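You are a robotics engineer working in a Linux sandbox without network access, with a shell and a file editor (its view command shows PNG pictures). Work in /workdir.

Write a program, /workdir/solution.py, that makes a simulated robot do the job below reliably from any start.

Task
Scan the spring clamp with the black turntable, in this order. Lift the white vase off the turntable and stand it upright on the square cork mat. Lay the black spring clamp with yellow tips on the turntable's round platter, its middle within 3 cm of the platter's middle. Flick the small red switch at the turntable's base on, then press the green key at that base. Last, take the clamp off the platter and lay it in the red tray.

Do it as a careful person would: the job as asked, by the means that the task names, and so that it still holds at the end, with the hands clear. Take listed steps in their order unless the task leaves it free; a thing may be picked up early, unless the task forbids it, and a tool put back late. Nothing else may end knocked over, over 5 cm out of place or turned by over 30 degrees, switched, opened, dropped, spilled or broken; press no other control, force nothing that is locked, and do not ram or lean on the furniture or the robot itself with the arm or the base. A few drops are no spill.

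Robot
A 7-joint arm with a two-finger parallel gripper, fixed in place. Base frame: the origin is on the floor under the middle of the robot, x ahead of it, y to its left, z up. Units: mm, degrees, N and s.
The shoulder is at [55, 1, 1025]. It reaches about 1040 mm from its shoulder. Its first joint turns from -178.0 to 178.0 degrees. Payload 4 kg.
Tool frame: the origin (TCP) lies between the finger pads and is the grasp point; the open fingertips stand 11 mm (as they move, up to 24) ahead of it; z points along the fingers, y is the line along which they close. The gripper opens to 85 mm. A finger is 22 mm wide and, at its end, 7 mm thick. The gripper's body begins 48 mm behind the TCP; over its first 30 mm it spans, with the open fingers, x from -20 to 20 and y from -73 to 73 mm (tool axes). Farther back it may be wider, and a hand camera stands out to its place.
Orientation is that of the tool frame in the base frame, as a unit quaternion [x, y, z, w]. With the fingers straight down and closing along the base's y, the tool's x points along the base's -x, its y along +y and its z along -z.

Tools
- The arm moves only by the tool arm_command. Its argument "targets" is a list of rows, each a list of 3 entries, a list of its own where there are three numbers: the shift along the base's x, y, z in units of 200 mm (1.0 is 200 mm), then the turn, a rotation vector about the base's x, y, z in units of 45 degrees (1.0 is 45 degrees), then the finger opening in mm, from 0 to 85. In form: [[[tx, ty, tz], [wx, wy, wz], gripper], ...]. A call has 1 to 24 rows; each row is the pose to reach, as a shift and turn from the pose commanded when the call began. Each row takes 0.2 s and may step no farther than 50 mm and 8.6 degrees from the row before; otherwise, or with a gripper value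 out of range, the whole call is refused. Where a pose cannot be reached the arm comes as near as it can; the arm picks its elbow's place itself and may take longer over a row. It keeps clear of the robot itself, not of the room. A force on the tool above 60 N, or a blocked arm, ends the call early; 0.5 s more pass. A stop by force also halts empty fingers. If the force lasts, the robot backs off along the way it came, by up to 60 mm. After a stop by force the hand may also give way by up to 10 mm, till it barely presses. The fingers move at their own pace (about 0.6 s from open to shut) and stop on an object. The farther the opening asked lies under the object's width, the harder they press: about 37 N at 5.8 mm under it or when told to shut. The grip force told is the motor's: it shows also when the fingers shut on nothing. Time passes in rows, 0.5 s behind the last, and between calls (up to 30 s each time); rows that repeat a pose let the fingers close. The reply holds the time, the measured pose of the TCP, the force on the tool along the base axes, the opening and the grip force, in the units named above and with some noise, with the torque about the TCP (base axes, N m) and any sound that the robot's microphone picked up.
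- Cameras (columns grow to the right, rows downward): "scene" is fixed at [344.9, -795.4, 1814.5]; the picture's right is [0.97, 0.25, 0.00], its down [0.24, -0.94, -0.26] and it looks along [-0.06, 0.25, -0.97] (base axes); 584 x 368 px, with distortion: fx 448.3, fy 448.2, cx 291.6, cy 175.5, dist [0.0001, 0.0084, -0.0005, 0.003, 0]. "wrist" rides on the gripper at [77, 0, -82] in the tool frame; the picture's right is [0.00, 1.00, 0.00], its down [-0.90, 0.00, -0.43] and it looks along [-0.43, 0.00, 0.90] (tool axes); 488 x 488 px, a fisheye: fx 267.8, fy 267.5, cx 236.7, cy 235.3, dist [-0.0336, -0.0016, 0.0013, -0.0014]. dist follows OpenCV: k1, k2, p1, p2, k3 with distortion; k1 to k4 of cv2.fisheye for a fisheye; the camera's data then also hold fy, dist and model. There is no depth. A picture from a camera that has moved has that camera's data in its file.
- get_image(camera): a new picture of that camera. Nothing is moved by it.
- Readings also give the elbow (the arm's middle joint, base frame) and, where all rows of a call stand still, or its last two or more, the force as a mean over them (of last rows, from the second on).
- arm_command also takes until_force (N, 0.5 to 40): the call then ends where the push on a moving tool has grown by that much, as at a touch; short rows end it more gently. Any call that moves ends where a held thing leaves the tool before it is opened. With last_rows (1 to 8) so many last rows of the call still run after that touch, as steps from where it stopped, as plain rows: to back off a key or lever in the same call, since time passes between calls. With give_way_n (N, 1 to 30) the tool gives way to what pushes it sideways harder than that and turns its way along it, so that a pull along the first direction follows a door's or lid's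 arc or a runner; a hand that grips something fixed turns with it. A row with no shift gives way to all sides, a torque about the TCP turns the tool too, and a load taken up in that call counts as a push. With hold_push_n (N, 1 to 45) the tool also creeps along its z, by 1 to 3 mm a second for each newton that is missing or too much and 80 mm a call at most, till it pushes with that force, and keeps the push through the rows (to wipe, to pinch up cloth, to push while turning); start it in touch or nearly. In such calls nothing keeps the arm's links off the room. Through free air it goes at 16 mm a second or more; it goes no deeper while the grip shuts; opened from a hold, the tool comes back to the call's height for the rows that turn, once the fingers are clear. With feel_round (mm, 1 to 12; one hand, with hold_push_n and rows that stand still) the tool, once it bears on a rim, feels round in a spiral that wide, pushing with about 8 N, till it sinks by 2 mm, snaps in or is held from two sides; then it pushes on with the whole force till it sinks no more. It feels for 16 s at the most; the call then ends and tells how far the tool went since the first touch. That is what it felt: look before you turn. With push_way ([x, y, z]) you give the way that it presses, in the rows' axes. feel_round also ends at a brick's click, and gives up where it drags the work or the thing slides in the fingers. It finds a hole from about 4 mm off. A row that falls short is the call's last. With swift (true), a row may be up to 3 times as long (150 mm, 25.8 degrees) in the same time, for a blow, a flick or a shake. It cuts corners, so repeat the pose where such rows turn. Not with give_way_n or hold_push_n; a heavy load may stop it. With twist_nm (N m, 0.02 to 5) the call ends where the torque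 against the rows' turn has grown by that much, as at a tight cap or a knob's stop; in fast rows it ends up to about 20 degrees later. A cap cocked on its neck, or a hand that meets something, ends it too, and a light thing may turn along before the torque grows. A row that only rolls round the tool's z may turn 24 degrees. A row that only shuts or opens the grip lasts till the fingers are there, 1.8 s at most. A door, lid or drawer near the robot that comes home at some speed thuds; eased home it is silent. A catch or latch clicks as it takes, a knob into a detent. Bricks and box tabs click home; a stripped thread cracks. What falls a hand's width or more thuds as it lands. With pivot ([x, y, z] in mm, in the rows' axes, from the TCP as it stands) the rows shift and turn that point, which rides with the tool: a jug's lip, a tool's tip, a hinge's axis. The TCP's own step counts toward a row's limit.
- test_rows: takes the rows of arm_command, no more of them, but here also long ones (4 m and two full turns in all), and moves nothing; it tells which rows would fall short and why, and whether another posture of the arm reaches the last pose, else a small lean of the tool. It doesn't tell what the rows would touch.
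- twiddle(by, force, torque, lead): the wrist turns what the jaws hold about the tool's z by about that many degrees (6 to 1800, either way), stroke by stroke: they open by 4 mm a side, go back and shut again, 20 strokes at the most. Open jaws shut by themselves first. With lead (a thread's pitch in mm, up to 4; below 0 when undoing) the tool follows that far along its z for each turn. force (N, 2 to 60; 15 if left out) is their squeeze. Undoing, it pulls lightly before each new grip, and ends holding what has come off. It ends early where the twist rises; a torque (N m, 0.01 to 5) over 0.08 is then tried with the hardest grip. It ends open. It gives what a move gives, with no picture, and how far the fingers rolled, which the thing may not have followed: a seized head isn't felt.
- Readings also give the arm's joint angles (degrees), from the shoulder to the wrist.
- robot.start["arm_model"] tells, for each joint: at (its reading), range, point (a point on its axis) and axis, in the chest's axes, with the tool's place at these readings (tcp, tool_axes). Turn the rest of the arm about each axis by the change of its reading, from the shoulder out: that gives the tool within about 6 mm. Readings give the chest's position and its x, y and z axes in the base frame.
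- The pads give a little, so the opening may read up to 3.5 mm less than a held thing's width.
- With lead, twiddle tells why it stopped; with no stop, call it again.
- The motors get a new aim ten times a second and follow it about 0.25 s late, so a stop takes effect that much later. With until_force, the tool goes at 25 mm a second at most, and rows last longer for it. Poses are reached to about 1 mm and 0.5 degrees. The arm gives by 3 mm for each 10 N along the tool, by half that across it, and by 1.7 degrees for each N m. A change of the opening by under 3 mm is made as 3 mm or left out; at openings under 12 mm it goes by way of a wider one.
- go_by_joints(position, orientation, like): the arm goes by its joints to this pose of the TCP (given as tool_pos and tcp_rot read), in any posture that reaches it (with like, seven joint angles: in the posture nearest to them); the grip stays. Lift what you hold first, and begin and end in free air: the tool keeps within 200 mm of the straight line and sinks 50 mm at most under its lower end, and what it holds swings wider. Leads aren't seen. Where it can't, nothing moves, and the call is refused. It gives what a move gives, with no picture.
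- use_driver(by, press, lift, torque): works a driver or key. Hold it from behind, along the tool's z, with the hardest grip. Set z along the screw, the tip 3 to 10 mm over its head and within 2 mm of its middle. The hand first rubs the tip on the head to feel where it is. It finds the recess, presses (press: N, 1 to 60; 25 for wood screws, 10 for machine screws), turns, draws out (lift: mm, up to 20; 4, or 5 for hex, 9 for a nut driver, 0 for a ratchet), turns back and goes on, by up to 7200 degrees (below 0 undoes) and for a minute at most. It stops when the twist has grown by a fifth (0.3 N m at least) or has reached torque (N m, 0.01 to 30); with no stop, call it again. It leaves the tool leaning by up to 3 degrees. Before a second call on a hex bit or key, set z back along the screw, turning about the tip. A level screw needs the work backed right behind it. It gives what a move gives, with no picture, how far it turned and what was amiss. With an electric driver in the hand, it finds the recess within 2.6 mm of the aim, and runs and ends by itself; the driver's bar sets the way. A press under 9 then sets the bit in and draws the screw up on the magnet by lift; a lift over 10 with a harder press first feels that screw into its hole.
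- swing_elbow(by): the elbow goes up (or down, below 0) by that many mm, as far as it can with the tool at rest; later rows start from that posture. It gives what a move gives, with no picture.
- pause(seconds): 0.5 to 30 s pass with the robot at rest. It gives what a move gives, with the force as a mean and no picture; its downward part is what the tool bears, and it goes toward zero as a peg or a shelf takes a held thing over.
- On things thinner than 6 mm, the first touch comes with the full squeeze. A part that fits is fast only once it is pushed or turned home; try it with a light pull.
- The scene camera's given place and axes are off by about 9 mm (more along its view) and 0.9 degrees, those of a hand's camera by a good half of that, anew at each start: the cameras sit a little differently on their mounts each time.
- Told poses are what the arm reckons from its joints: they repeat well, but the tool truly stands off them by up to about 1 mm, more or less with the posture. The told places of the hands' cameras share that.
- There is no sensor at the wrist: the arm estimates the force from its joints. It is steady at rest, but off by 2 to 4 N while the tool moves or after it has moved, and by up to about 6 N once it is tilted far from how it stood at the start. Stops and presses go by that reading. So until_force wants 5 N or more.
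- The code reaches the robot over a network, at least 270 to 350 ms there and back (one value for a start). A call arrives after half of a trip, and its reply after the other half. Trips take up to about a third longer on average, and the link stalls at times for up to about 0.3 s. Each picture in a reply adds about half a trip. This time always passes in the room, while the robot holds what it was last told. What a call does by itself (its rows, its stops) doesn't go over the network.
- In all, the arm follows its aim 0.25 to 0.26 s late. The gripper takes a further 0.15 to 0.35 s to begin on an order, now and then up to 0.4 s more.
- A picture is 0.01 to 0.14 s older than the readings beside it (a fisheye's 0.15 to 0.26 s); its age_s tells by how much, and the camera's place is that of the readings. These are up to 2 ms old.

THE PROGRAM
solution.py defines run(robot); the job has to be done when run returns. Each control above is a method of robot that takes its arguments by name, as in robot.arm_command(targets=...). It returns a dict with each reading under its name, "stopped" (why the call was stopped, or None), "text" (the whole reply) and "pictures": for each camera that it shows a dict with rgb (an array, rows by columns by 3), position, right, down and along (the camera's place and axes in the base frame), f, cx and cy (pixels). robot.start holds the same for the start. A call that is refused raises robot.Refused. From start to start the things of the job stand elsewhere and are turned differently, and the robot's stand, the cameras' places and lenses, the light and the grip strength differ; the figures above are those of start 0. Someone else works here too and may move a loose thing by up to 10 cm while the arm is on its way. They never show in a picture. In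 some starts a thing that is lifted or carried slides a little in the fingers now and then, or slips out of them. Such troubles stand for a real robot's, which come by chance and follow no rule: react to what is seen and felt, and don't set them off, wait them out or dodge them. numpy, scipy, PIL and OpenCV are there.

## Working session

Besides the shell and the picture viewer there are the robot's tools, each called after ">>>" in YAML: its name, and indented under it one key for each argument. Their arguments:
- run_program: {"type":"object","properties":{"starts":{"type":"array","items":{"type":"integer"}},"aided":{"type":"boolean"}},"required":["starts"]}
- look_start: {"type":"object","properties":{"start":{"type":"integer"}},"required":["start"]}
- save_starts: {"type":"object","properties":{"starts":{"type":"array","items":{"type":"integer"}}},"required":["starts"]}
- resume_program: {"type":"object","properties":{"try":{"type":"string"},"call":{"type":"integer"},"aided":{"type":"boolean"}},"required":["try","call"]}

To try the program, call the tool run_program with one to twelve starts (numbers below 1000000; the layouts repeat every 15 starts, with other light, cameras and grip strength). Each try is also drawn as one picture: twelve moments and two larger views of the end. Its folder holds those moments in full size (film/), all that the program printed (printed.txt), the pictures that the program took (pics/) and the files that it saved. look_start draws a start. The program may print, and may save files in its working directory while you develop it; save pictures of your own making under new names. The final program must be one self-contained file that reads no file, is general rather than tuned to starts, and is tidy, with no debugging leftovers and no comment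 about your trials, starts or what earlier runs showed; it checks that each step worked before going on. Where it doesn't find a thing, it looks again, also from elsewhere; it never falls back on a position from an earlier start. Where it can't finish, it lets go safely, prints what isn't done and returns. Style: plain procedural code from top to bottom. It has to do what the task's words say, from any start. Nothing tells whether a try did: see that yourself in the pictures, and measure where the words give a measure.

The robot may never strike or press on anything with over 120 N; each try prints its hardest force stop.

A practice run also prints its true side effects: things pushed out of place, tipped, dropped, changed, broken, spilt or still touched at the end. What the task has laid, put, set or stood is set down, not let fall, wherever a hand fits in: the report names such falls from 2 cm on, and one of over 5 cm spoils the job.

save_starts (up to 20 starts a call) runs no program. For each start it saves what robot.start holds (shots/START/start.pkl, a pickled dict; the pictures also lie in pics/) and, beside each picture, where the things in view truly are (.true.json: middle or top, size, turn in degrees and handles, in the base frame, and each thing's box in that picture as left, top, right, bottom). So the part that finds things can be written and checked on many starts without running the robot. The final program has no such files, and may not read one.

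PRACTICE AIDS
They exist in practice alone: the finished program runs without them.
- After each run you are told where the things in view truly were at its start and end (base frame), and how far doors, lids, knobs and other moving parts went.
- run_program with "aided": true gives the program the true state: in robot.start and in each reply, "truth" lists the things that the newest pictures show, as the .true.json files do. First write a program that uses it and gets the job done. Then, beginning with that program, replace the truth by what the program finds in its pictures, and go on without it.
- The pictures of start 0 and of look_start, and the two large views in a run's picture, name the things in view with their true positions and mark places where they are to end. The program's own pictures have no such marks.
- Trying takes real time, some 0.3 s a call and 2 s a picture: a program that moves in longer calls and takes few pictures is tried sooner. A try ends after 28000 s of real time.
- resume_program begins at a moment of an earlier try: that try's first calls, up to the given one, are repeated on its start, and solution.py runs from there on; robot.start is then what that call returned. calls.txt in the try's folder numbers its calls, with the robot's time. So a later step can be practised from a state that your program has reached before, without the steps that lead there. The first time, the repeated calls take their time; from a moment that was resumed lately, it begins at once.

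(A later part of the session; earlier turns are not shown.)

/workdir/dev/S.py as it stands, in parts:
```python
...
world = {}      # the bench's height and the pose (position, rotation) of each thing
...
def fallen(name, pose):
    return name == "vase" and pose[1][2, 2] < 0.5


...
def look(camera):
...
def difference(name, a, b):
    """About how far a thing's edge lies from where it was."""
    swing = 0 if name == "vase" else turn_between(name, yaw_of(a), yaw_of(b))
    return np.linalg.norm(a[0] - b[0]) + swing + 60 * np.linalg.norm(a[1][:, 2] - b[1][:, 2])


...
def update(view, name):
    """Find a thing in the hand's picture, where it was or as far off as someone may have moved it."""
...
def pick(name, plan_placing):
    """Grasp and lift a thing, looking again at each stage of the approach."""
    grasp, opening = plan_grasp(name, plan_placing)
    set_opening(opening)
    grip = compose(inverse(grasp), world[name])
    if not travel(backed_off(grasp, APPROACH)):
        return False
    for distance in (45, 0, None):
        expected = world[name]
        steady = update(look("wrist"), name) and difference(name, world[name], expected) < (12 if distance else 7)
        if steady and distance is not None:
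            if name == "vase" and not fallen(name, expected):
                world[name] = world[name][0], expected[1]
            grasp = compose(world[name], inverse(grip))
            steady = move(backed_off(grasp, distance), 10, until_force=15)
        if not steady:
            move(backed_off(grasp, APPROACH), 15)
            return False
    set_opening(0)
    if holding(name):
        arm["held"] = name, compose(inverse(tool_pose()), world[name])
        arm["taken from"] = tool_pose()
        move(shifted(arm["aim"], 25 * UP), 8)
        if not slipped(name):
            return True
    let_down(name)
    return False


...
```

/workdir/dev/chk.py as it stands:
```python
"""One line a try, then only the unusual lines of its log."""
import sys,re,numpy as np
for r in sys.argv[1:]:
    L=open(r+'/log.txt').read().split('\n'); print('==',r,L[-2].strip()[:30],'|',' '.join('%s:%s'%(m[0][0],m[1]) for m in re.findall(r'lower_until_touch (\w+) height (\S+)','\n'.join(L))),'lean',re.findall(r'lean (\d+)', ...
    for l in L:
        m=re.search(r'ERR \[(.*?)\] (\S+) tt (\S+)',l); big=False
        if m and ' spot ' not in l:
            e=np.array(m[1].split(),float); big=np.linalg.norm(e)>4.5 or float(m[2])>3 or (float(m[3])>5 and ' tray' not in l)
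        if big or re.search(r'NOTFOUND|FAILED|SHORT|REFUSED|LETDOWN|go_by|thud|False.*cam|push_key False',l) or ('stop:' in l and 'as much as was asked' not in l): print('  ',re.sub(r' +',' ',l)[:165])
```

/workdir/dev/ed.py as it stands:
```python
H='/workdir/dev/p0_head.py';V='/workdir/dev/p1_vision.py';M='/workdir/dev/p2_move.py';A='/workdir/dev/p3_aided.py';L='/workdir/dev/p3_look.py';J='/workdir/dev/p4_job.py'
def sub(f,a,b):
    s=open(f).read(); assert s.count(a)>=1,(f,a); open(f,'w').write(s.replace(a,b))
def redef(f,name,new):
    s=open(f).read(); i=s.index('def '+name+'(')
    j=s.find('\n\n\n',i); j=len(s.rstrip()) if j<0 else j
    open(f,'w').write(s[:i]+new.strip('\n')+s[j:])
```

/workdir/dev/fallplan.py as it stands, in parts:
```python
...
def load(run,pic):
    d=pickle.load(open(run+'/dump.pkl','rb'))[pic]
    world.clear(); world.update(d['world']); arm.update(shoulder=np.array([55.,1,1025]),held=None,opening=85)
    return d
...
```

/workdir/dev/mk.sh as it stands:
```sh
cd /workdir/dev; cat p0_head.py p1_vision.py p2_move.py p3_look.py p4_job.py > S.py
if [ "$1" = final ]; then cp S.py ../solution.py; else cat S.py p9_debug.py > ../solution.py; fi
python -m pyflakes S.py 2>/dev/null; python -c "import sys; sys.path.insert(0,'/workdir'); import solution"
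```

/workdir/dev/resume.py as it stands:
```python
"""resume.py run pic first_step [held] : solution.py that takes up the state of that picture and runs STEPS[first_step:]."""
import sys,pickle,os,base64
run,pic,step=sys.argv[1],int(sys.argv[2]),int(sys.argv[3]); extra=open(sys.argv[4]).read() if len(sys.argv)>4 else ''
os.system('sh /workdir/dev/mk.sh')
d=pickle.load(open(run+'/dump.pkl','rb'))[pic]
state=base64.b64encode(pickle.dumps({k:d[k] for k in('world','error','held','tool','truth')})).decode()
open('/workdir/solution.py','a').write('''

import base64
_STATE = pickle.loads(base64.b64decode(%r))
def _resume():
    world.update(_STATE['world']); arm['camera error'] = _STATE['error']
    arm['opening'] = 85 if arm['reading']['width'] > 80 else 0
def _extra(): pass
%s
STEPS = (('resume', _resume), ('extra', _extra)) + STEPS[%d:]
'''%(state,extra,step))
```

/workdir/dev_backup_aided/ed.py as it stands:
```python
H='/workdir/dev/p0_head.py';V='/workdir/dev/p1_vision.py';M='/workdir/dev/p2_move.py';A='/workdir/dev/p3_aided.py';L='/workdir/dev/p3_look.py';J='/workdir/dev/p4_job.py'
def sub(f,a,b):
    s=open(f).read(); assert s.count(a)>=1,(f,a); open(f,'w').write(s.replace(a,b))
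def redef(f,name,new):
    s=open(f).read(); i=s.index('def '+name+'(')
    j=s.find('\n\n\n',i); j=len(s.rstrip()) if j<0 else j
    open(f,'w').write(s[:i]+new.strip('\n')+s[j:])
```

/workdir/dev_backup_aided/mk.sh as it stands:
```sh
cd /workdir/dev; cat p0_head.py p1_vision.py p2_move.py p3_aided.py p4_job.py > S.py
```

View /workdir/runs/020_start8/film.png

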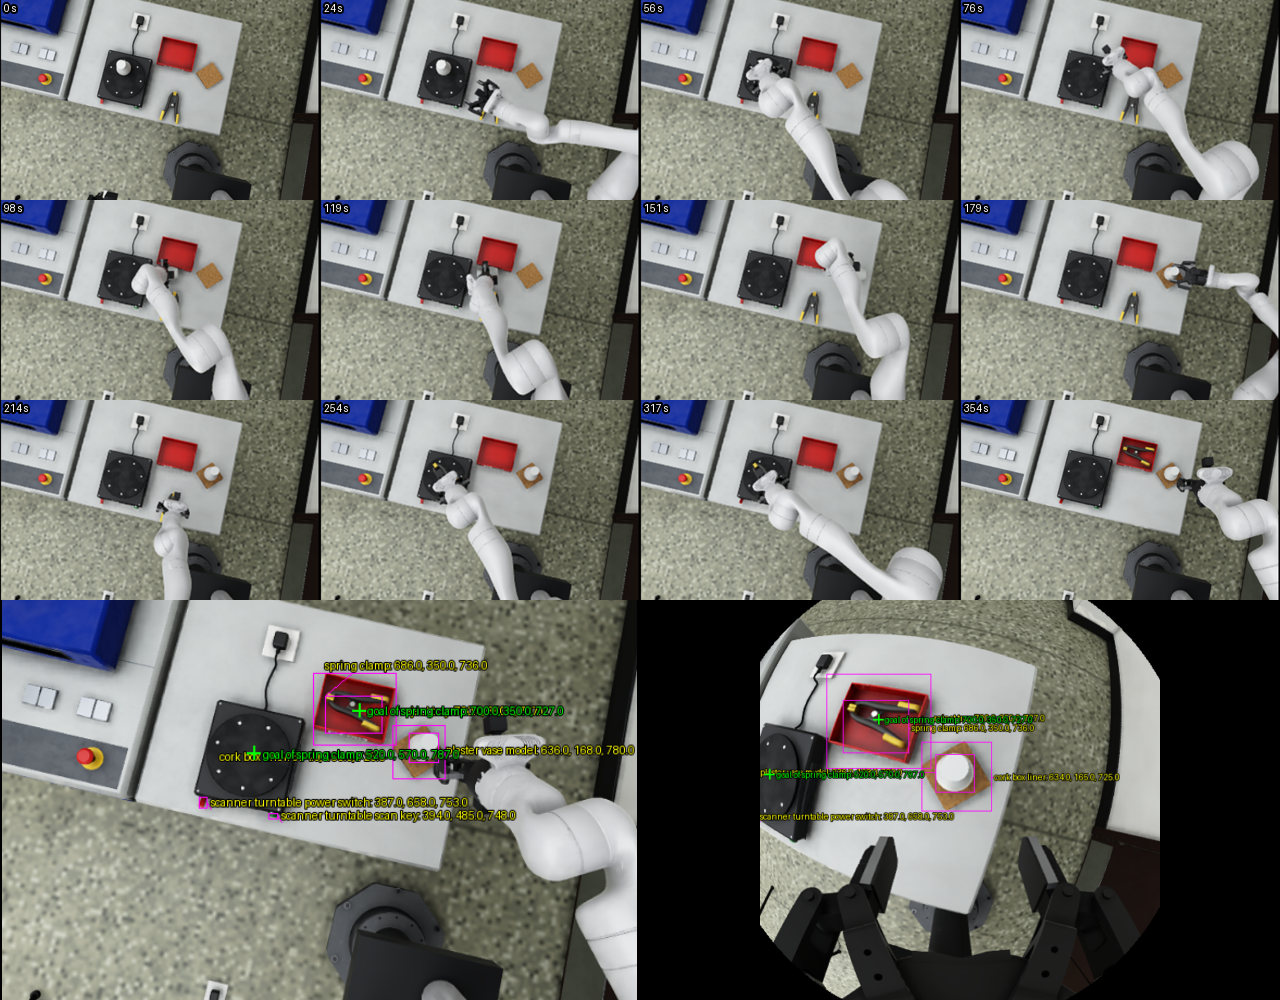

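```bash
cd /workdir && python - <<'E'
import sys; sys.path.insert(0,'dev')
from ed import *
sub(J,'''        steady = update(look("wrist"), name) and difference(name, world[name], expected) < (12 if distance else 7)
''','''        seen = update(look("wrist"), name) or fallen(name, expected)    # its shaded side shows no edge
        steady = seen and difference(name, world[name], expected) < (12 if distance else 7)
''')
E
grep -n "pic 1[0-3]\|pick\|stop\|LETDOWN" runs/010_start8/log.txt | cut -c1-160; sed -n 26,36p runs/010_start8/calls.txt; python dev/resume.py runs/010_start8 12 1
```

```text
36:  42.1   pic 10 wrist
38:  45.7   pic 11 wrist
40:  49.2   pic 12 wrist
42:  52.3    stop: stopped in row 5: the held thing left the tool; the commanded pose is now the measured one [-0.6, -0.5, 2.7] [554.4, 573.3, 880.9] 46.4
43:  61.6   let_down LETDOWN vase
44:  61.6  pick vase FAILED w 85.2 f 0.1
46:  63.1   pic 13 wrist
26 52.3 s arm_command
27 54.4 s arm_command
28 56.3 s arm_command
29 59.2 s arm_command
30 61.6 s arm_command
31 63.1 s arm_command
32 63.4 s get_image
33 66.3 s arm_command
34 66.7 s get_image
35 67.7 s get_image
36 70.7 s arm_command
```

>>> resume_program:
  try: "010_start8"
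  call: 30
  aided: true

```text
start 8: the program ran to its end; ended at 250 s after 89 calls; force stops 0; side effects: none; picture: runs/021_start8/film.png
truly, at the start (base frame, mm): plaster vase model middle [558.0, 577.0, 837.0], turned -32.0 degrees; cork box liner middle [634.0, 165.0, 725.0], turned 46.0 degrees; spring clamp middle [439.0, 339.0, 732.0], turned 0.0 degrees; scanner platter top [520.0, 570.0, 787.0], turned -90.0 degrees; scanner turntable power switch middle [387.0, 658.0, 742.0], turned to -0.0 degrees (shut 0.0, open 50.0); scanner turntable scan key middle [394.0, 485.0, 748.0], slid to -0.0 (shut 0.0, open 4.0); reject tray middle [700.0, 350.0, 737.0], turned -90.0 degrees
truly, at the end (base frame, mm): plaster vase model middle [634.0, 166.0, 780.0], turned -149.0 degrees; cork box liner middle [634.0, 165.0, 725.0], turned 46.0 degrees; spring clamp middle [679.0, 350.0, 736.0], turned 90.0 degrees; scanner platter top [520.0, 570.0, 787.0], turned -90.0 degrees; scanner turntable power switch middle [387.0, 658.0, 753.0], turned to 50.0 degrees (shut 0.0, open 50.0); scanner turntable scan key middle [394.0, 485.0, 748.0], slid to -0.0 (shut 0.0, open 4.0); reject tray middle [700.0, 350.0, 737.0], turned -90.0 degrees
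truly, parts that move: scanner turntable power switch turns from 0 (shut) to 50 (open) degrees: -0 at the start, -0 to 50 on the way, 50 at the end; scanner turntable scan key slides from 0 (shut) to 4 (open) mm: -0 at the start, -0 to 4 on the way, -0 at the end; scanner turntable platter turns from 0 (shut) to 360 (open) degrees: -0 at the start, -0.1 to -0 on the way, -0.1 at the end; laser welder emergency stop slides from 0 (shut) to 8 (open) mm: 0 at the start, 0 to 0 on the way, 0 at the end
Done: the vase stands on the mat, the clamp was scanned and lies in the tray.
```

```bash
cd /workdir && cut -c1-150 runs/021_start8/log.txt | head -32
```

```text
  66.2    POSTURE go_by_joints [49. 35.  0. 64. -0. 56.  0.]
  79.0   travel ok [509. 520. 967.] [49 38  0 72  0 44  0] elbow z 1356
  79.0   pic 0 wrist
  79.0   update vase ok q[1.   0.88] [522.3 538.4 827.5] yaw 59 tilt 102 ERR [0.2 1.5 0.9] 0.0 tt 102
  79.0  locate vase [522.3 538.4 827.5] yaw 59 tilt 102 ERR [0.2 1.5 0.9] 0.0 tt 102
  79.0   plan_grasp vase [493. 489. 823.] open 85.0 tilt 47 twist 11 room 111
  84.3   travel ok [458. 432. 884.] [ 20  37 -27 120   4 -18  19] elbow z 1364
  84.3   pic 1 wrist
  84.3   update vase ok q[1.   0.97] [522.2 537.5 827.5] yaw 59 tilt 102 ERR [0.2 0.6 0.9] 0.0 tt 102
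  87.8   pic 2 wrist
  87.8   update vase ok q[1.   0.95] [521.9 537.1 827.5] yaw 59 tilt 102 ERR [-0.2  0.2  0.9] 0.0 tt 102
  91.3   pic 3 wrist
  91.3   update vase ok q[0.76 0.82] [522.1 538.  827.5] yaw 60 tilt 102 ERR [0.5 0.8 0.9] 0.0 tt 102
  96.2  pick vase ok w 62.8 f 38.2
 102.0  travel ok [638. 158. 812.] [-13  74 -18  48 -31  86 -57] elbow z 1144
 102.0  pic 4 wrist
 102.0  update mat ok q[0.86 0.93] [633.1 165.5 719.9] yaw 46 tilt 0 ERR [-0.9  0.5 -0.1] 0.4 tt 0
 102.0   stop: stopped in row 16: the force on the tool changed by as much as was asked; the commanded po [-1.1, 0.1, 5.2] [637.7, 158.1, 788.1] 62.8
 106.7  lower_until_touch vase height -0.2 lean 0 force [-1.1  0.1  5.2]
 115.7   travel ok [562. 144. 910.] [  8  24 -10 111  12  21 -11] elbow z 1410
 115.7   pic 5 wrist
 115.7   update vase ok q[1. 1.] [634.4 166.5 729.9] yaw 105 tilt 0 ERR [ 0.4  0.5 -0.1] 0.0 tt 0
 115.7   update tray ok q[1.   0.84] [701.1 350.  719.9] yaw 90 tilt 0 ERR [ 1.1 -0.  -0.1] 0.2 tt 0
 115.7   update mat ok q[0.89 0.95] [634.2 165.5 719.9] yaw 46 tilt 0 ERR [ 0.2  0.5 -0.1] 0.3 tt 0
 115.7  locate vase [634.4 166.5 729.9] yaw 105 tilt 0 ERR [ 0.4  0.5 -0.1] 0.0 tt 0
 118.6   travel ok [390. 277. 869.] [ 30  21 -12 126  18  14 -17] elbow z 1418
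 118.6   pic 6 wrist
 118.6   update clamp ok q[1.   0.87] [439.5 317.1 719.9] yaw -0 tilt 0 ERR [ 0.5 -0.1 -0.1] 0.4 tt 2
 118.6  locate clamp [439.5 317.1 719.9] yaw -0 tilt 0 ERR [ 0.5 -0.1 -0.1] 0.4 tt 2
 118.6   plan_grasp clamp [444. 317. 745.] open 78 tilt 25 twist -40 room 72
 123.6   travel ok [406. 317. 826.] [ 77  35  30 118  13  16 -66] elbow z 1368
 123.6   pic 7 wrist
```

```bash
cd /workdir && sed -i "s/+\['runs\/007_start2'\]//; s/Pool(4)/Pool(2)/" dev/fallcover.py && time python dev/fallcover.py
```

```text
Counter({'direct': 160, 'two': 35, 'NONE1': 1})
5 NONE1 [746. 494.] 38 55 NONE 0.1s
real	0m33.713s
user	0m58.346s
sys	0m0.207s
```

>>> run_program:
  starts: [20,21,22,23,24,25,26,27,28,29,30,31]
  aided: true

```text
start 20: the program ran to its end; ended at 247 s after 115 calls; force stops 0; side effects: none; picture: runs/022_start20/film.png
truly, at the start (base frame, mm): plaster vase model middle [630.0, 597.0, 837.0], turned 176.0 degrees; cork box liner middle [777.0, 129.0, 725.0], turned -36.0 degrees; spring clamp middle [688.0, 352.0, 732.0], turned 0.0 degrees; scanner platter top [670.0, 570.0, 787.0], turned -90.0 degrees; scanner turntable power switch middle [537.0, 658.0, 742.0], turned to -0.0 degrees (shut 0.0, open 50.0); scanner turntable scan key middle [544.0, 485.0, 748.0], slid to -0.0 (shut 0.0, open 4.0); reject tray middle [850.0, 350.0, 737.0], turned -90.0 degrees
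truly, at the end (base frame, mm): plaster vase model middle [777.0, 129.0, 780.0], turned 173.0 degrees; cork box liner middle [777.0, 129.0, 725.0], turned -36.0 degrees; spring clamp middle [847.0, 361.0, 736.0], turned 69.0 degrees; scanner platter top [670.0, 570.0, 787.0], turned -90.0 degrees; scanner turntable power switch middle [537.0, 658.0, 753.0], turned to 50.0 degrees (shut 0.0, open 50.0); scanner turntable scan key middle [544.0, 485.0, 748.0], slid to -0.0 (shut 0.0, open 4.0); reject tray middle [847.0, 348.0, 737.0], turned -90.0 degrees
truly, parts that move: scanner turntable power switch turns from 0 (shut) to 50 (open) degrees: -0 at the start, -0 to 50 on the way, 50 at the end; scanner turntable scan key slides from 0 (shut) to 4 (open) mm: -0 at the start, -0 to 4 on the way, -0 at the end; scanner turntable platter turns from 0 (shut) to 360 (open) degrees: 0 at the start, 0 to 0.3 on the way, 0.3 at the end; laser welder emergency stop slides from 0 (shut) to 8 (open) mm: 0 at the start, 0 to 0 on the way, 0 at the end
Done: the vase stands on the mat, the clamp was scanned and lies in the tray.

start 21: the program ran to its end; ended at 209 s after 102 calls; force stops 0; side effects: none; picture: runs/022_start21/film.png
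truly, at the start (base frame, mm): plaster vase model middle [805.0, -141.0, 837.0], turned 150.0 degrees; cork box liner middle [533.0, -516.0, 725.0], turned 39.0 degrees; spring clamp middle [595.0, -179.0, 732.0], turned -45.0 degrees; scanner platter top [771.0, -106.0, 787.0], turned -135.0 degrees; scanner turntable power switch middle [739.0, 50.0, 742.0], turned to -0.0 degrees (shut 0.0, open 50.0); scanner turntable scan key middle [622.0, -77.0, 748.0], slid to -0.0 (shut 0.0, open 4.0); reject tray middle [705.0, -416.0, 737.0], turned 21.0 degrees; scanner turntable platter middle [771.0, -106.0, 782.0], turned to 0.0 degrees (shut 0.0, open 360.0); scanner turntable middle [771.0, -106.0, 747.0], turned -135.0 degrees
truly, at the end (base frame, mm): plaster vase model middle [535.0, -516.0, 780.0], turned 140.0 degrees; cork box liner middle [533.0, -516.0, 725.0], turned 39.0 degrees; spring clamp middle [703.0, -401.0, 736.0], turned 17.0 degrees; scanner platter top [772.0, -106.0, 787.0], turned -135.0 degrees; scanner turntable power switch middle [741.0, 50.0, 753.0], turned to 50.0 degrees (shut 0.0, open 50.0); scanner turntable scan key middle [623.0, -76.0, 748.0], slid to -0.0 (shut 0.0, open 4.0); reject tray middle [705.0, -416.0, 737.0], turned 21.0 degrees
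truly, parts that move: scanner turntable power switch turns from 0 (shut) to 50 (open) degrees: -0 at the start, -0 to 50 on the way, 50 at the end; scanner turntable scan key slides from 0 (shut) to 4 (open) mm: -0 at the start, -0 to 4 on the way, -0 at the end; scanner turntable platter turns from 0 (shut) to 360 (open) degrees: 0 at the start, 0 to 0.9 on the way, 0.6 at the end; laser welder emergency stop slides from 0 (shut) to 8 (open) mm: 0 at the start, 0 to 0 on the way, 0 at the end
Done: the vase stands on the mat, the clamp was scanned and lies in the tray.

start 22: the program ran to its end; ended at 253 s after 120 calls; force stops 0; side effects: none; picture: runs/022_start22/film.png
truly, at the start (base frame, mm): plaster vase model middle [574.0, 476.0, 837.0], turned -128.0 degrees; cork box liner middle [445.0, 84.0, 725.0], turned 110.0 degrees; spring clamp middle [463.0, 220.0, 732.0], turned 0.0 degrees; scanner platter top [520.0, 470.0, 787.0], turned -90.0 degrees; scanner turntable power switch middle [387.0, 558.0, 742.0], turned to -0.0 degrees (shut 0.0, open 50.0); scanner turntable scan key middle [394.0, 385.0, 748.0], slid to -0.0 (shut 0.0, open 4.0); reject tray middle [706.0, 210.0, 737.0], turned 24.0 degrees; scanner turntable platter middle [520.0, 470.0, 782.0], turned to 0.0 degrees (shut 0.0, open 360.0); scanner turntable middle [520.0, 470.0, 747.0], turned -90.0 degrees
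truly, at the end (base frame, mm): plaster vase model middle [447.0, 65.0, 780.0], turned 108.0 degrees; cork box liner middle [445.0, 84.0, 725.0], turned 110.0 degrees; spring clamp middle [698.0, 231.0, 736.0], turned 24.0 degrees; scanner platter top [520.0, 470.0, 787.0], turned -89.0 degrees; scanner turntable power switch middle [387.0, 558.0, 753.0], turned to 50.0 degrees (shut 0.0, open 50.0); scanner turntable scan key middle [394.0, 385.0, 748.0], slid to -0.0 (shut 0.0, open 4.0); reject tray middle [706.0, 210.0, 737.0], turned 24.0 degrees
truly, parts that move: scanner turntable power switch turns from 0 (shut) to 50 (open) degrees: -0 at the start, -0 to 50 on the way, 50 at the end; scanner turntable scan key slides from 0 (shut) to 4 (open) mm: -0 at the start, -0 to 4 on the way, -0 at the end; scanner turntable platter turns from 0 (shut) to 360 (open) degrees: 0 at the start, 0 to 0.9 on the way, 0.8 at the end; laser welder emergency stop slides from 0 (shut) to 8 (open) mm: 0 at the start, 0 to 0 on the way, 0 at the end
Done: the vase stands on the mat, the clamp was scanned and lies in the tray.

start 23: the program ran to its end; ended at 230 s after 111 calls; force stops 0; side effects: none; picture: runs/022_start23/film.png
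truly, at the start (base frame, mm): plaster vase model middle [558.0, 577.0, 837.0], turned -32.0 degrees; cork box liner middle [634.0, 165.0, 725.0], turned 46.0 degrees; spring clamp middle [439.0, 339.0, 732.0], turned 0.0 degrees; scanner platter top [520.0, 570.0, 787.0], turned -90.0 degrees; scanner turntable power switch middle [387.0, 658.0, 742.0], turned to -0.0 degrees (shut 0.0, open 50.0); scanner turntable scan key middle [394.0, 485.0, 748.0], slid to -0.0 (shut 0.0, open 4.0); reject tray middle [700.0, 350.0, 737.0], turned -90.0 degrees
truly, at the end (base frame, mm): plaster vase model middle [634.0, 164.0, 780.0], turned -151.0 degrees; cork box liner middle [634.0, 165.0, 725.0], turned 46.0 degrees; spring clamp middle [685.0, 354.0, 736.0], turned 86.0 degrees; scanner platter top [520.0, 570.0, 787.0], turned -90.0 degrees; scanner turntable power switch middle [387.0, 658.0, 753.0], turned to 50.0 degrees (shut 0.0, open 50.0); scanner turntable scan key middle [394.0, 485.0, 748.0], slid to -0.0 (shut 0.0, open 4.0); reject tray middle [700.0, 350.0, 737.0], turned -90.0 degrees
truly, parts that move: scanner turntable power switch turns from 0 (shut) to 50 (open) degrees: -0 at the start, -0 to 50 on the way, 50 at the end; scanner turntable scan key slides from 0 (shut) to 4 (open) mm: -0 at the start, -0 to 4 on the way, -0 at the end; scanner turntable platter turns from 0 (shut) to 360 (open) degrees: 0 at the start, 0 to 0.3 on the way, 0 at the end; laser welder emergency stop slides from 0 (shut) to 8 (open) mm: 0 at the start, 0 to 0 on the way, 0 at the end
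Done: the vase stands on the mat, the clamp was scanned and lies in the tray.

start 24: the program ran to its end; ended at 231 s after 107 calls; force stops 0; side effects: none; picture: runs/022_start24/film.png
truly, at the start (base frame, mm): plaster vase model middle [822.0, 101.0, 837.0], turned 133.0 degrees; cork box liner middle [419.0, -175.0, 725.0], turned 7.0 degrees; spring clamp middle [543.0, -91.0, 732.0], turned -45.0 degrees; scanner platter top [771.0, 106.0, 787.0], turned -135.0 degrees; scanner turntable power switch middle [739.0, 262.0, 742.0], turned to -0.0 degrees (shut 0.0, open 50.0); scanner turntable scan key middle [622.0, 135.0, 748.0], slid to -0.0 (shut 0.0, open 4.0); reject tray middle [607.0, -298.0, 737.0], turned -146.0 degrees
truly, at the end (base frame, mm): plaster vase model middle [409.0, -181.0, 780.0], turned 10.0 degrees; cork box liner middle [419.0, -175.0, 725.0], turned 7.0 degrees; spring clamp middle [594.0, -281.0, 736.0], turned 34.0 degrees; scanner platter top [771.0, 106.0, 787.0], turned -126.0 degrees; scanner turntable power switch middle [740.0, 262.0, 753.0], turned to 50.0 degrees (shut 0.0, open 50.0); scanner turntable scan key middle [622.0, 136.0, 748.0], slid to -0.0 (shut 0.0, open 4.0); reject tray middle [607.0, -298.0, 737.0], turned -146.0 degrees
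truly, parts that move: scanner turntable power switch turns from 0 (shut) to 50 (open) degrees: -0 at the start, -0 to 50 on the way, 50 at the end; scanner turntable scan key slides from 0 (shut) to 4 (open) mm: -0 at the start, -0 to 4 on the way, -0 at the end; scanner turntable platter turns from 0 (shut) to 360 (open) degrees: 0 at the start, 0 to 9.3 on the way, 9.1 at the end; laser welder emergency stop slides from 0 (shut) to 8 (open) mm: 0 at the start, 0 to 0 on the way, 0 at the end
Done: the vase stands on the mat, the clamp was scanned and lies in the tray.

start 25: the program ran to its end; ended at 233 s after 108 calls; force stops 0; side effects: none; picture: runs/022_start25/film.png
truly, at the start (base frame, mm): plaster vase model middle [744.0, -132.0, 837.0], turned 51.0 degrees; cork box liner middle [368.0, -388.0, 725.0], turned -19.0 degrees; spring clamp middle [485.0, -244.0, 732.0], turned -45.0 degrees; scanner platter top [700.0, -106.0, 787.0], turned -135.0 degrees; scanner turntable power switch middle [668.0, 50.0, 742.0], turned to -0.0 degrees (shut 0.0, open 50.0); scanner turntable scan key middle [551.0, -77.0, 748.0], slid to -0.0 (shut 0.0, open 4.0); reject tray middle [541.0, -503.0, 737.0], turned -136.0 degrees; scanner turntable platter middle [700.0, -106.0, 782.0], turned to 0.0 degrees (shut 0.0, open 360.0); scanner turntable middle [700.0, -106.0, 747.0], turned -135.0 degrees
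truly, at the end (base frame, mm): plaster vase model middle [369.0, -388.0, 780.0], turned 102.0 degrees; cork box liner middle [368.0, -388.0, 725.0], turned -19.0 degrees; spring clamp middle [559.0, -514.0, 736.0], turned -135.0 degrees; scanner platter top [701.0, -106.0, 787.0], turned -134.0 degrees; scanner turntable power switch middle [670.0, 50.0, 753.0], turned to 50.0 degrees (shut 0.0, open 50.0); scanner turntable scan key middle [552.0, -76.0, 748.0], slid to -0.0 (shut 0.0, open 4.0); reject tray middle [541.0, -503.0, 737.0], turned -136.0 degrees
truly, parts that move: scanner turntable power switch turns from 0 (shut) to 50 (open) degrees: -0 at the start, -0 to 50 on the way, 50 at the end; scanner turntable scan key slides from 0 (shut) to 4 (open) mm: -0 at the start, -0 to 4 on the way, -0 at the end; scanner turntable platter turns from 0 (shut) to 360 (open) degrees: 0 at the start, 0 to 1.7 on the way, 1.5 at the end; laser welder emergency stop slides from 0 (shut) to 8 (open) mm: 0 at the start, 0 to 0 on the way, 0 at the end
Done: the vase stands on the mat, the clamp was scanned and lies in the tray.

start 26: the program ran to its end; ended at 232 s after 114 calls; force stops 0; side effects: none; picture: runs/022_start26/film.png
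truly, at the start (base frame, mm): plaster vase model middle [890.0, -70.0, 837.0], turned -37.0 degrees; cork box liner middle [544.0, -459.0, 725.0], turned 140.0 degrees; spring clamp middle [591.0, -246.0, 732.0], turned -45.0 degrees; scanner platter top [841.0, -106.0, 787.0], turned -135.0 degrees; scanner turntable power switch middle [810.0, 50.0, 742.0], turned to -0.0 degrees (shut 0.0, open 50.0); scanner turntable scan key middle [692.0, -77.0, 748.0], slid to -0.0 (shut 0.0, open 4.0); reject tray middle [771.0, -437.0, 737.0], turned -142.0 degrees
truly, at the end (base frame, mm): plaster vase model middle [544.0, -460.0, 780.0], turned -114.0 degrees; cork box liner middle [544.0, -459.0, 725.0], turned 141.0 degrees; spring clamp middle [771.0, -427.0, 736.0], turned 23.0 degrees; scanner platter top [841.0, -106.0, 787.0], turned -134.0 degrees; scanner turntable power switch middle [810.0, 50.0, 753.0], turned to 50.0 degrees (shut 0.0, open 50.0); scanner turntable scan key middle [692.0, -77.0, 748.0], slid to -0.0 (shut 0.0, open 4.0); reject tray middle [768.0, -437.0, 737.0], turned -142.0 degrees
truly, parts that move: scanner turntable power switch turns from 0 (shut) to 50 (open) degrees: -0 at the start, -0 to 50 on the way, 50 at the end; scanner turntable scan key slides from 0 (shut) to 4 (open) mm: -0 at the start, -0 to 4 on the way, -0 at the end; scanner turntable platter turns from 0 (shut) to 360 (open) degrees: 0 at the start, 0 to 0.9 on the way, 0.9 at the end; laser welder emergency stop slides from 0 (shut) to 8 (open) mm: 0 at the start, 0 to 0 on the way, 0 at the end
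Done: the vase stands on the mat, the clamp was scanned and lies in the tray.

start 27: the program ran to its end; ended at 244 s after 123 calls; force stops 0; side effects: none; picture: runs/022_start27/film.png
truly, at the start (base frame, mm): plaster vase model middle [828.0, 2.0, 837.0], turned -132.0 degrees; cork box liner middle [523.0, -258.0, 725.0], turned -22.0 degrees; spring clamp middle [626.0, -192.0, 732.0], turned -45.0 degrees; scanner platter top [771.0, -35.0, 787.0], turned -135.0 degrees; scanner turntable power switch middle [739.0, 121.0, 742.0], turned to -0.0 degrees (shut 0.0, open 50.0); scanner turntable scan key middle [622.0, -6.0, 748.0], slid to -0.0 (shut 0.0, open 4.0); reject tray middle [743.0, -318.0, 737.0], turned -135.0 degrees
truly, at the end (base frame, mm): plaster vase model middle [510.0, -265.0, 780.0], turned 110.0 degrees; cork box liner middle [522.0, -258.0, 725.0], turned -22.0 degrees; spring clamp middle [732.0, -305.0, 736.0], turned 40.0 degrees; scanner platter top [771.0, -35.0, 787.0], turned -135.0 degrees; scanner turntable power switch middle [739.0, 121.0, 753.0], turned to 50.0 degrees (shut 0.0, open 50.0); scanner turntable scan key middle [622.0, -6.0, 748.0], slid to -0.0 (shut 0.0, open 4.0); reject tray middle [743.0, -318.0, 737.0], turned -135.0 degrees
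truly, parts that move: scanner turntable power switch turns from 0 (shut) to 50 (open) degrees: -0 at the start, -0 to 50 on the way, 50 at the end; scanner turntable scan key slides from 0 (shut) to 4 (open) mm: -0 at the start, -0 to 4 on the way, -0 at the end; scanner turntable platter turns from 0 (shut) to 360 (open) degrees: 0 at the start, -0.1 to 0.3 on the way, -0.1 at the end; laser welder emergency stop slides from 0 (shut) to 8 (open) mm: 0 at the start, 0 to 0 on the way, 0 at the end
Done: the vase stands on the mat, the clamp was scanned and lies in the tray.

start 28: the program ran to its end; ended at 205 s after 102 calls; force stops 0; side effects: none; picture: runs/022_start28/film.png
truly, at the start (base frame, mm): plaster vase model middle [549.0, -597.0, 837.0], turned 17.0 degrees; cork box liner middle [94.0, -512.0, 725.0], turned 42.0 degrees; spring clamp middle [310.0, -475.0, 732.0], turned -90.0 degrees; scanner platter top [520.0, -570.0, 787.0], turned -180.0 degrees; scanner turntable power switch middle [608.0, -437.0, 742.0], turned to -0.0 degrees (shut 0.0, open 50.0); scanner turntable scan key middle [435.0, -444.0, 748.0], slid to -0.0 (shut 0.0, open 4.0); reject tray middle [280.0, -740.0, 737.0], turned 119.0 degrees; scanner turntable platter middle [520.0, -570.0, 782.0], turned to 0.0 degrees (shut 0.0, open 360.0)
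truly, at the end (base frame, mm): plaster vase model middle [90.0, -514.0, 780.0], turned -72.0 degrees; cork box liner middle [94.0, -512.0, 725.0], turned 42.0 degrees; spring clamp middle [299.0, -730.0, 736.0], turned -60.0 degrees; scanner platter top [520.0, -570.0, 787.0], turned -179.0 degrees; scanner turntable power switch middle [608.0, -438.0, 753.0], turned to 50.0 degrees (shut 0.0, open 50.0); scanner turntable scan key middle [435.0, -444.0, 748.0], slid to -0.0 (shut 0.0, open 4.0); reject tray middle [280.0, -740.0, 737.0], turned 120.0 degrees
truly, parts that move: scanner turntable power switch turns from 0 (shut) to 50 (open) degrees: -0 at the start, -0 to 50 on the way, 50 at the end; scanner turntable scan key slides from 0 (shut) to 4 (open) mm: -0 at the start, -0 to 4 on the way, -0 at the end; scanner turntable platter turns from 0 (shut) to 360 (open) degrees: 0 at the start, 0 to 0.9 on the way, 0.9 at the end; laser welder emergency stop slides from 0 (shut) to 8 (open) mm: 0 at the start, 0 to 0 on the way, 0 at the end
Done: the vase stands on the mat, the clamp was scanned and lies in the tray.

start 29: the program ran to its end; ended at 213 s after 106 calls; force stops 0; side effects: none; picture: runs/022_start29/film.png
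truly, at the start (base frame, mm): plaster vase model middle [559.0, -605.0, 837.0], turned -77.0 degrees; cork box liner middle [102.0, -470.0, 725.0], turned -111.0 degrees; spring clamp middle [220.0, -568.0, 732.0], turned -90.0 degrees; scanner platter top [520.0, -570.0, 787.0], turned 180.0 degrees; scanner turntable power switch middle [608.0, -438.0, 742.0], turned to -0.0 degrees (shut 0.0, open 50.0); scanner turntable scan key middle [435.0, -444.0, 748.0], slid to -0.0 (shut 0.0, open 4.0); reject tray middle [300.0, -750.0, 737.0], turned 180.0 degrees
truly, at the end (base frame, mm): plaster vase model middle [98.0, -469.0, 780.0], turned 167.0 degrees; cork box liner middle [102.0, -470.0, 725.0], turned -111.0 degrees; spring clamp middle [304.0, -741.0, 736.0], turned -11.0 degrees; scanner platter top [520.0, -570.0, 787.0], turned 178.0 degrees; scanner turntable power switch middle [608.0, -438.0, 753.0], turned to 50.0 degrees (shut 0.0, open 50.0); scanner turntable scan key middle [435.0, -444.0, 748.0], slid to -0.0 (shut 0.0, open 4.0); reject tray middle [299.0, -750.0, 737.0], turned 180.0 degrees
truly, parts that move: scanner turntable power switch turns from 0 (shut) to 50 (open) degrees: -0 at the start, -0 to 50 on the way, 50 at the end; scanner turntable scan key slides from 0 (shut) to 4 (open) mm: -0 at the start, -0 to 4 on the way, -0 at the end; scanner turntable platter turns from 0 (shut) to 360 (open) degrees: 0 at the start, -2.3 to 0 on the way, -2.1 at the end; laser welder emergency stop slides from 0 (shut) to 8 (open) mm: 0 at the start, 0 to 0 on the way, 0 at the end
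Done: the vase stands on the mat, the clamp was scanned and lies in the tray.

start 30: the program ran to its end; ended at 211 s after 104 calls; force stops 0; side effects: none; picture: runs/022_start30/film.png
truly, at the start (base frame, mm): plaster vase model middle [526.0, -714.0, 837.0], turned 50.0 degrees; cork box liner middle [196.0, -596.0, 725.0], turned 82.0 degrees; spring clamp middle [325.0, -656.0, 732.0], turned -90.0 degrees; scanner platter top [520.0, -670.0, 787.0], turned 180.0 degrees; scanner turntable power switch middle [608.0, -538.0, 742.0], turned to -0.0 degrees (shut 0.0, open 50.0); scanner turntable scan key middle [435.0, -544.0, 748.0], slid to -0.0 (shut 0.0, open 4.0); reject tray middle [109.0, -852.0, 737.0], turned 28.0 degrees; scanner turntable platter middle [520.0, -670.0, 782.0], turned to 0.0 degrees (shut 0.0, open 360.0)
truly, at the end (base frame, mm): plaster vase model middle [185.0, -589.0, 780.0], turned 78.0 degrees; cork box liner middle [196.0, -596.0, 725.0], turned 82.0 degrees; spring clamp middle [130.0, -882.0, 736.0], turned -135.0 degrees; scanner platter top [520.0, -671.0, 787.0], turned -177.0 degrees; scanner turntable power switch middle [609.0, -538.0, 753.0], turned to 50.0 degrees (shut 0.0, open 50.0); scanner turntable scan key middle [436.0, -544.0, 748.0], slid to -0.0 (shut 0.0, open 4.0); reject tray middle [109.0, -850.0, 737.0], turned 28.0 degrees
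truly, parts that move: scanner turntable power switch turns from 0 (shut) to 50 (open) degrees: -0 at the start, -0 to 50 on the way, 50 at the end; scanner turntable scan key slides from 0 (shut) to 4 (open) mm: -0 at the start, -0 to 4 on the way, -0 at the end; scanner turntable platter turns from 0 (shut) to 360 (open) degrees: 0 at the start, 0 to 2.9 on the way, 2.8 at the end; laser welder emergency stop slides from 0 (shut) to 8 (open) mm: 0 at the start, 0 to 0 on the way, 0 at the end
Done: the vase stands on the mat, the clamp was scanned and lies in the tray.

start 31: the program ran to its end; ended at 245 s after 114 calls; force stops 0; side effects: none; picture: runs/022_start31/film.png
truly, at the start (base frame, mm): plaster vase model middle [499.0, 545.0, 837.0], turned 35.0 degrees; cork box liner middle [467.0, 270.0, 725.0], turned 9.0 degrees; spring clamp middle [407.0, 400.0, 732.0], turned 0.0 degrees; scanner platter top [520.0, 570.0, 787.0], turned -90.0 degrees; scanner turntable power switch middle [387.0, 658.0, 742.0], turned to -0.0 degrees (shut 0.0, open 50.0); scanner turntable scan key middle [394.0, 485.0, 748.0], slid to -0.0 (shut 0.0, open 4.0); reject tray middle [674.0, 285.0, 737.0], turned 160.0 degrees; scanner turntable platter middle [520.0, 570.0, 782.0], turned to 0.0 degrees (shut 0.0, open 360.0)
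truly, at the end (base frame, mm): plaster vase model middle [475.0, 257.0, 780.0], turned -76.0 degrees; cork box liner middle [467.0, 269.0, 725.0], turned 8.0 degrees; spring clamp middle [682.0, 306.0, 736.0], turned -19.0 degrees; scanner platter top [520.0, 570.0, 787.0], turned -91.0 degrees; scanner turntable power switch middle [387.0, 658.0, 753.0], turned to 50.0 degrees (shut 0.0, open 50.0); scanner turntable scan key middle [394.0, 485.0, 748.0], slid to -0.0 (shut 0.0, open 4.0); reject tray middle [674.0, 285.0, 737.0], turned 160.0 degrees; scanner turntable platter middle [520.0, 570.0, 782.0], turned to -0.5 degrees (shut 0.0, open 360.0)
truly, parts that move: scanner turntable power switch turns from 0 (shut) to 50 (open) degrees: -0 at the start, -0 to 50 on the way, 50 at the end; scanner turntable scan key slides from 0 (shut) to 4 (open) mm: -0 at the start, -0 to 4 on the way, -0 at the end; scanner turntable platter turns from 0 (shut) to 360 (open) degrees: 0 at the start, -0.5 to 0 on the way, -0.5 at the end; laser welder emergency stop slides from 0 (shut) to 8 (open) mm: 0 at the start, 0 to 0 on the way, 0 at the end
Done: the vase stands on the mat, the clamp was scanned and lies in the tray.
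```

```bash
cd /workdir && python dev/chk.py runs/022_start{20,21,22,23,24,25,26,27,28,29,30,31} && python - <<'E'
import pickle,glob,numpy as np
# true offset of the clamp's middle from the platter's middle in the last picture before the key push
for r in sorted(glob.glob('runs/022_*')):
    D=pickle.load(open(r+'/dump.pkl','rb')); out=[]
    for d in D:
        T={t['name']:t for t in d['truth'] or []}
        if 'spring clamp' in T and 'scanner platter' in T and not d['held'] and T['spring clamp']['centre'][2]>790:
            out.append(round(float(np.hypot(*(np.array(T['spring clamp']['centre'][:2])-T['scanner platter']['top'][:2])))))
    print(r,out)
E
```

```text
== runs/022_start20 246.6  END cpu 20 | v:0.0 c:0.3 c:-11.0 lean ['12'] cal ['[-0.7  0.7 -0.8] 0.7'] room ['133'] elbow 1034
    47.2 pick vase FAILED w 85.1 f 0.1
    131.0 POSTURE go_by_joints [ 75. 48. 2. 55. 51. 70. -90.]
    223.2 update_grip False [869.1 357.6 794.8] yaw 70 tilt 12 ERR [1.4 2.7 6.8] 0.7 tt 14 q[0.21 0.53] w 58.2
    243.2 update clamp ok q[1. 0.69] [871.8 354.9 722.2] yaw 68 tilt 0 ERR [ 4.4 1.7 -1.8] 1.4 tt 2
== runs/022_start21 208.9  END cpu 18 | v:0.2 c:-0.2 c:-1.9 lean ['2'] cal ['[-1.9  0.4 -1.9] 0.2'] room ['19'] elbow 1149
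    144.7 update clamp ok q[0.91 0.71] [ 776.5 -109.8 785.1] yaw -11 tilt 0 ERR [ 6.3 -3.3 -1.9] 0.8 tt 2
== runs/022_start22 253.0  END cpu 18 | v:11.7 c:0.1 c:1.2 lean ['0'] cal ['[-1.   1.  -0.3] 0.1'] room ['7'] elbow 1152
    119.1 SHORT h, approached as far as the arm can: row 8 (row 8: the arm would meet the robot's body; short by 9.0 mm and 3.0 degrees) [ 110. 55. 37. 100. 36. 34. -11
    129.7 POSTURE go_by_joints [ 88. 30. 0. 88. 55. 71. -112.]
    171.2 POSTURE go_by_joints [ 86. 19. 1. 108. 57. 65. -117.]
    245.5 POSTURE go_by_joints [ 7. -5. -2. 115. -0. 54. 1.]
== runs/022_start23 230.1  END cpu 19 | v:0.1 c:-0.3 c:-1.2 lean ['2'] cal ['[-2.2 -0.5 -1. ] 0.1'] room ['71'] elbow 1147
    88.3 pick clamp FAILED w 78.5 f 0.1
== runs/022_start24 230.9  END cpu 20 | v:1.1 c:0.1 c:1.0 lean ['0'] cal ['[ 0.9 -1.1 -1.6] 0.1'] room ['252'] elbow 1051
    50.6 pick vase FAILED w 85.3 f 0.2
    132.7 update clamp ok q[1. 0.81] [773.6 102.3 785.4] yaw 9 tilt 0 ERR [ 2.8 -3.2 -1.6] 0.7 tt 2
    161.1 update turntable ok q[0.79 0.49] [774.4 103.3 718.4] yaw -45 tilt 0 ERR [ 3.4 -2.7 -1.6] 0.1 tt 0
    161.1 update clamp ok q[1. 0.79] [774.4 102. 785.4] yaw 9 tilt 0 ERR [ 3.6 -3.5 -1.6] 0.8 tt 2
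    167.6 update clamp ok q[0.94 0.74] [776.1 102.6 785.4] yaw 10 tilt 0 ERR [ 5.3 -2.9 -1.6] 0.4 tt 2
== runs/022_start25 232.6  END cpu 20 | v:0.2 c:-0.1 c:2.4 lean ['0'] cal ['[-0.3  0.7 -0.2] 0.4'] room ['51'] elbow 1139
    17.9 POSTURE go_by_joints [ 12. 43. -1. 52. 31. 79. -80.]
    229.5 update clamp NOTFOUND q[1. 0.42] [ 544.4 -498.4 722.8] yaw -135 tilt 0 ERR [ 0.8 0.2 -1.2] 0.4 tt 2
== runs/022_start26 232.1  END cpu 20 | v:10.0 c:1.9 c:-8.8 lean ['8'] cal ['[ 0.7  1.1 -0.3] 0.2'] room ['84'] elbow 1093
    89.4 pick clamp FAILED w 78.3 f 0.1
    208.5 update_grip False [ 784. -447.4 789.1] yaw 23 tilt 8 ERR [ 2.1 -0.5 2.1] 0.7 tt 8 q[0.25 0.64] w 59.1
    228.7 update tray NOTFOUND q[0.99 0.53] [ 768.2 -436.1 719.7] yaw 38 tilt 0 ERR [ 0.2 0.9 -0.3] 0.1 tt 0
    228.7 update clamp ok q[1. 0.63] [ 784.6 -448.8 722.7] yaw 21 tilt 0 ERR [ 5.1 -1.7 -1.3] 1.5 tt 2
== runs/022_start27 243.6  END cpu 23 | v:-0.2 c:0.1 c:0.4 lean ['2'] cal ['[-0.1  1.  -0.1] 0.4'] room ['139'] elbow 1148
    39.1 update vase ok q[0.79 1. ] [751. -32.4 786.9] yaw -4 tilt 0 ERR [ 4. 4.6 -0.1] 0.0 tt 0
    41.4 pick vase FAILED w 85.2 f 0.1
    96.2 stop: stopped in row 5: the held thing left the tool; the commanded pose is now the measured one [-1.7, 0.7, 1.2] [625.3, -221.1, 769.9] 18.8
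    104.7 let_down LETDOWN clamp
    104.7 pick clamp FAILED w 68.0 f 0.0
== runs/022_start28 205.1  END cpu 17 | v:6.2 c:2.6 c:-1.9 lean ['2'] cal ['[-0.6  0.1 -0.8] 0.2'] room ['51'] elbow 1160
== runs/022_start29 212.9  END cpu 22 | v:2.5 c:1.5 c:-3.8 lean ['4'] cal ['[-3.6  0.5 -1.1] 0.5'] room ['38'] elbow 1108
    39.9 update vase ok q[1. 1.] [ 554.6 -606.3 785.9] yaw -26 tilt 0 ERR [-4.4 -1.3 -1.1] 0.0 tt 0
    43.3 update vase ok q[1. 1.] [ 554.8 -606.9 785.9] yaw -29 tilt 0 ERR [-4.2 -1.9 -1.1] 0.0 tt 0
    94.0 update_grip True [ 516.1 -569.4 809.9] yaw -50 tilt 0 ERR [ 3.6 -4.1 0.9] 1.0 tt 5 q[0.36 0.32] w 57.9
    95.8 update_grip False [ 516.2 -570.7 810.6] yaw -50 tilt 0 ERR [-4.6 -1.3 1.6] 2.2 tt 5 q[0.4 0.89] w 57.9
    139.9 update clamp ok q[1. 0.66] [ 517.4 -575. 785.9] yaw -52 tilt 0 ERR [-2.4 -4.6 -1.1] 0.2 tt 2
    193.5 update_grip False [ 300.6 -761.2 781.8] yaw -9 tilt 4 ERR [-0.6 -0.7 -0.2] 0.6 tt 6 q[0.27 0.35] w 59.2
== runs/022_start30 211.1  END cpu 18 | v:-0.1 c:0.0 c:-10.7 lean ['10'] cal ['[ 1.3  1.4 -0.1] 0.3'] room ['19'] elbow 1089
    188.4 update_grip False [ 112.8 -869.2 791.9] yaw -137 tilt 10 ERR [-0. -2.9 -4.1] 1.5 tt 12 q[0.25 0.31] w 59.2
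== runs/022_start31 244.5  END cpu 21 | v:-0.5 c:0.2 c:1.1 lean ['0'] cal ['[-1.   0.5  0.3] 0.0'] room ['13'] elbow 1146
    31.0 POSTURE go_by_joints [25. 23. 1. 84. -1. 47. 1.]
    101.0 pick clamp FAILED w 78.0 f 0.2
    241.4 update clamp NOTFOUND q[1. 0.45] [674.6 286.1 723.3] yaw -19 tilt 0 ERR [-0.3 0.7 -0.7] 0.2 tt 2
runs/022_start20 [21, 21, 21, 21, 21, 21, 21, 21]
runs/022_start21 [21, 21, 21, 21, 21, 21, 21, 21]
runs/022_start22 [23, 23, 23, 23, 23, 23, 23, 23]
runs/022_start23 [21, 21, 21, 21, 21, 21, 21, 21]
runs/022_start24 [21, 21, 21, 21, 21, 21, 21, 21]
runs/022_start25 [21, 21, 21, 21, 21, 21, 21, 21]
runs/022_start26 [21, 21, 21, 21, 21, 21, 21, 21]
runs/022_start27 [22, 22, 22, 22, 22, 22, 22, 22]
runs/022_start28 [20, 20, 20, 20, 20, 20, 20, 20]
runs/022_start29 [21, 21, 21, 21, 21, 21, 21, 21]
runs/022_start30 [23, 23, 25, 25, 25, 25, 25, 25]
runs/022_start31 [23, 23, 23, 23, 23, 23, 23, 23]
```

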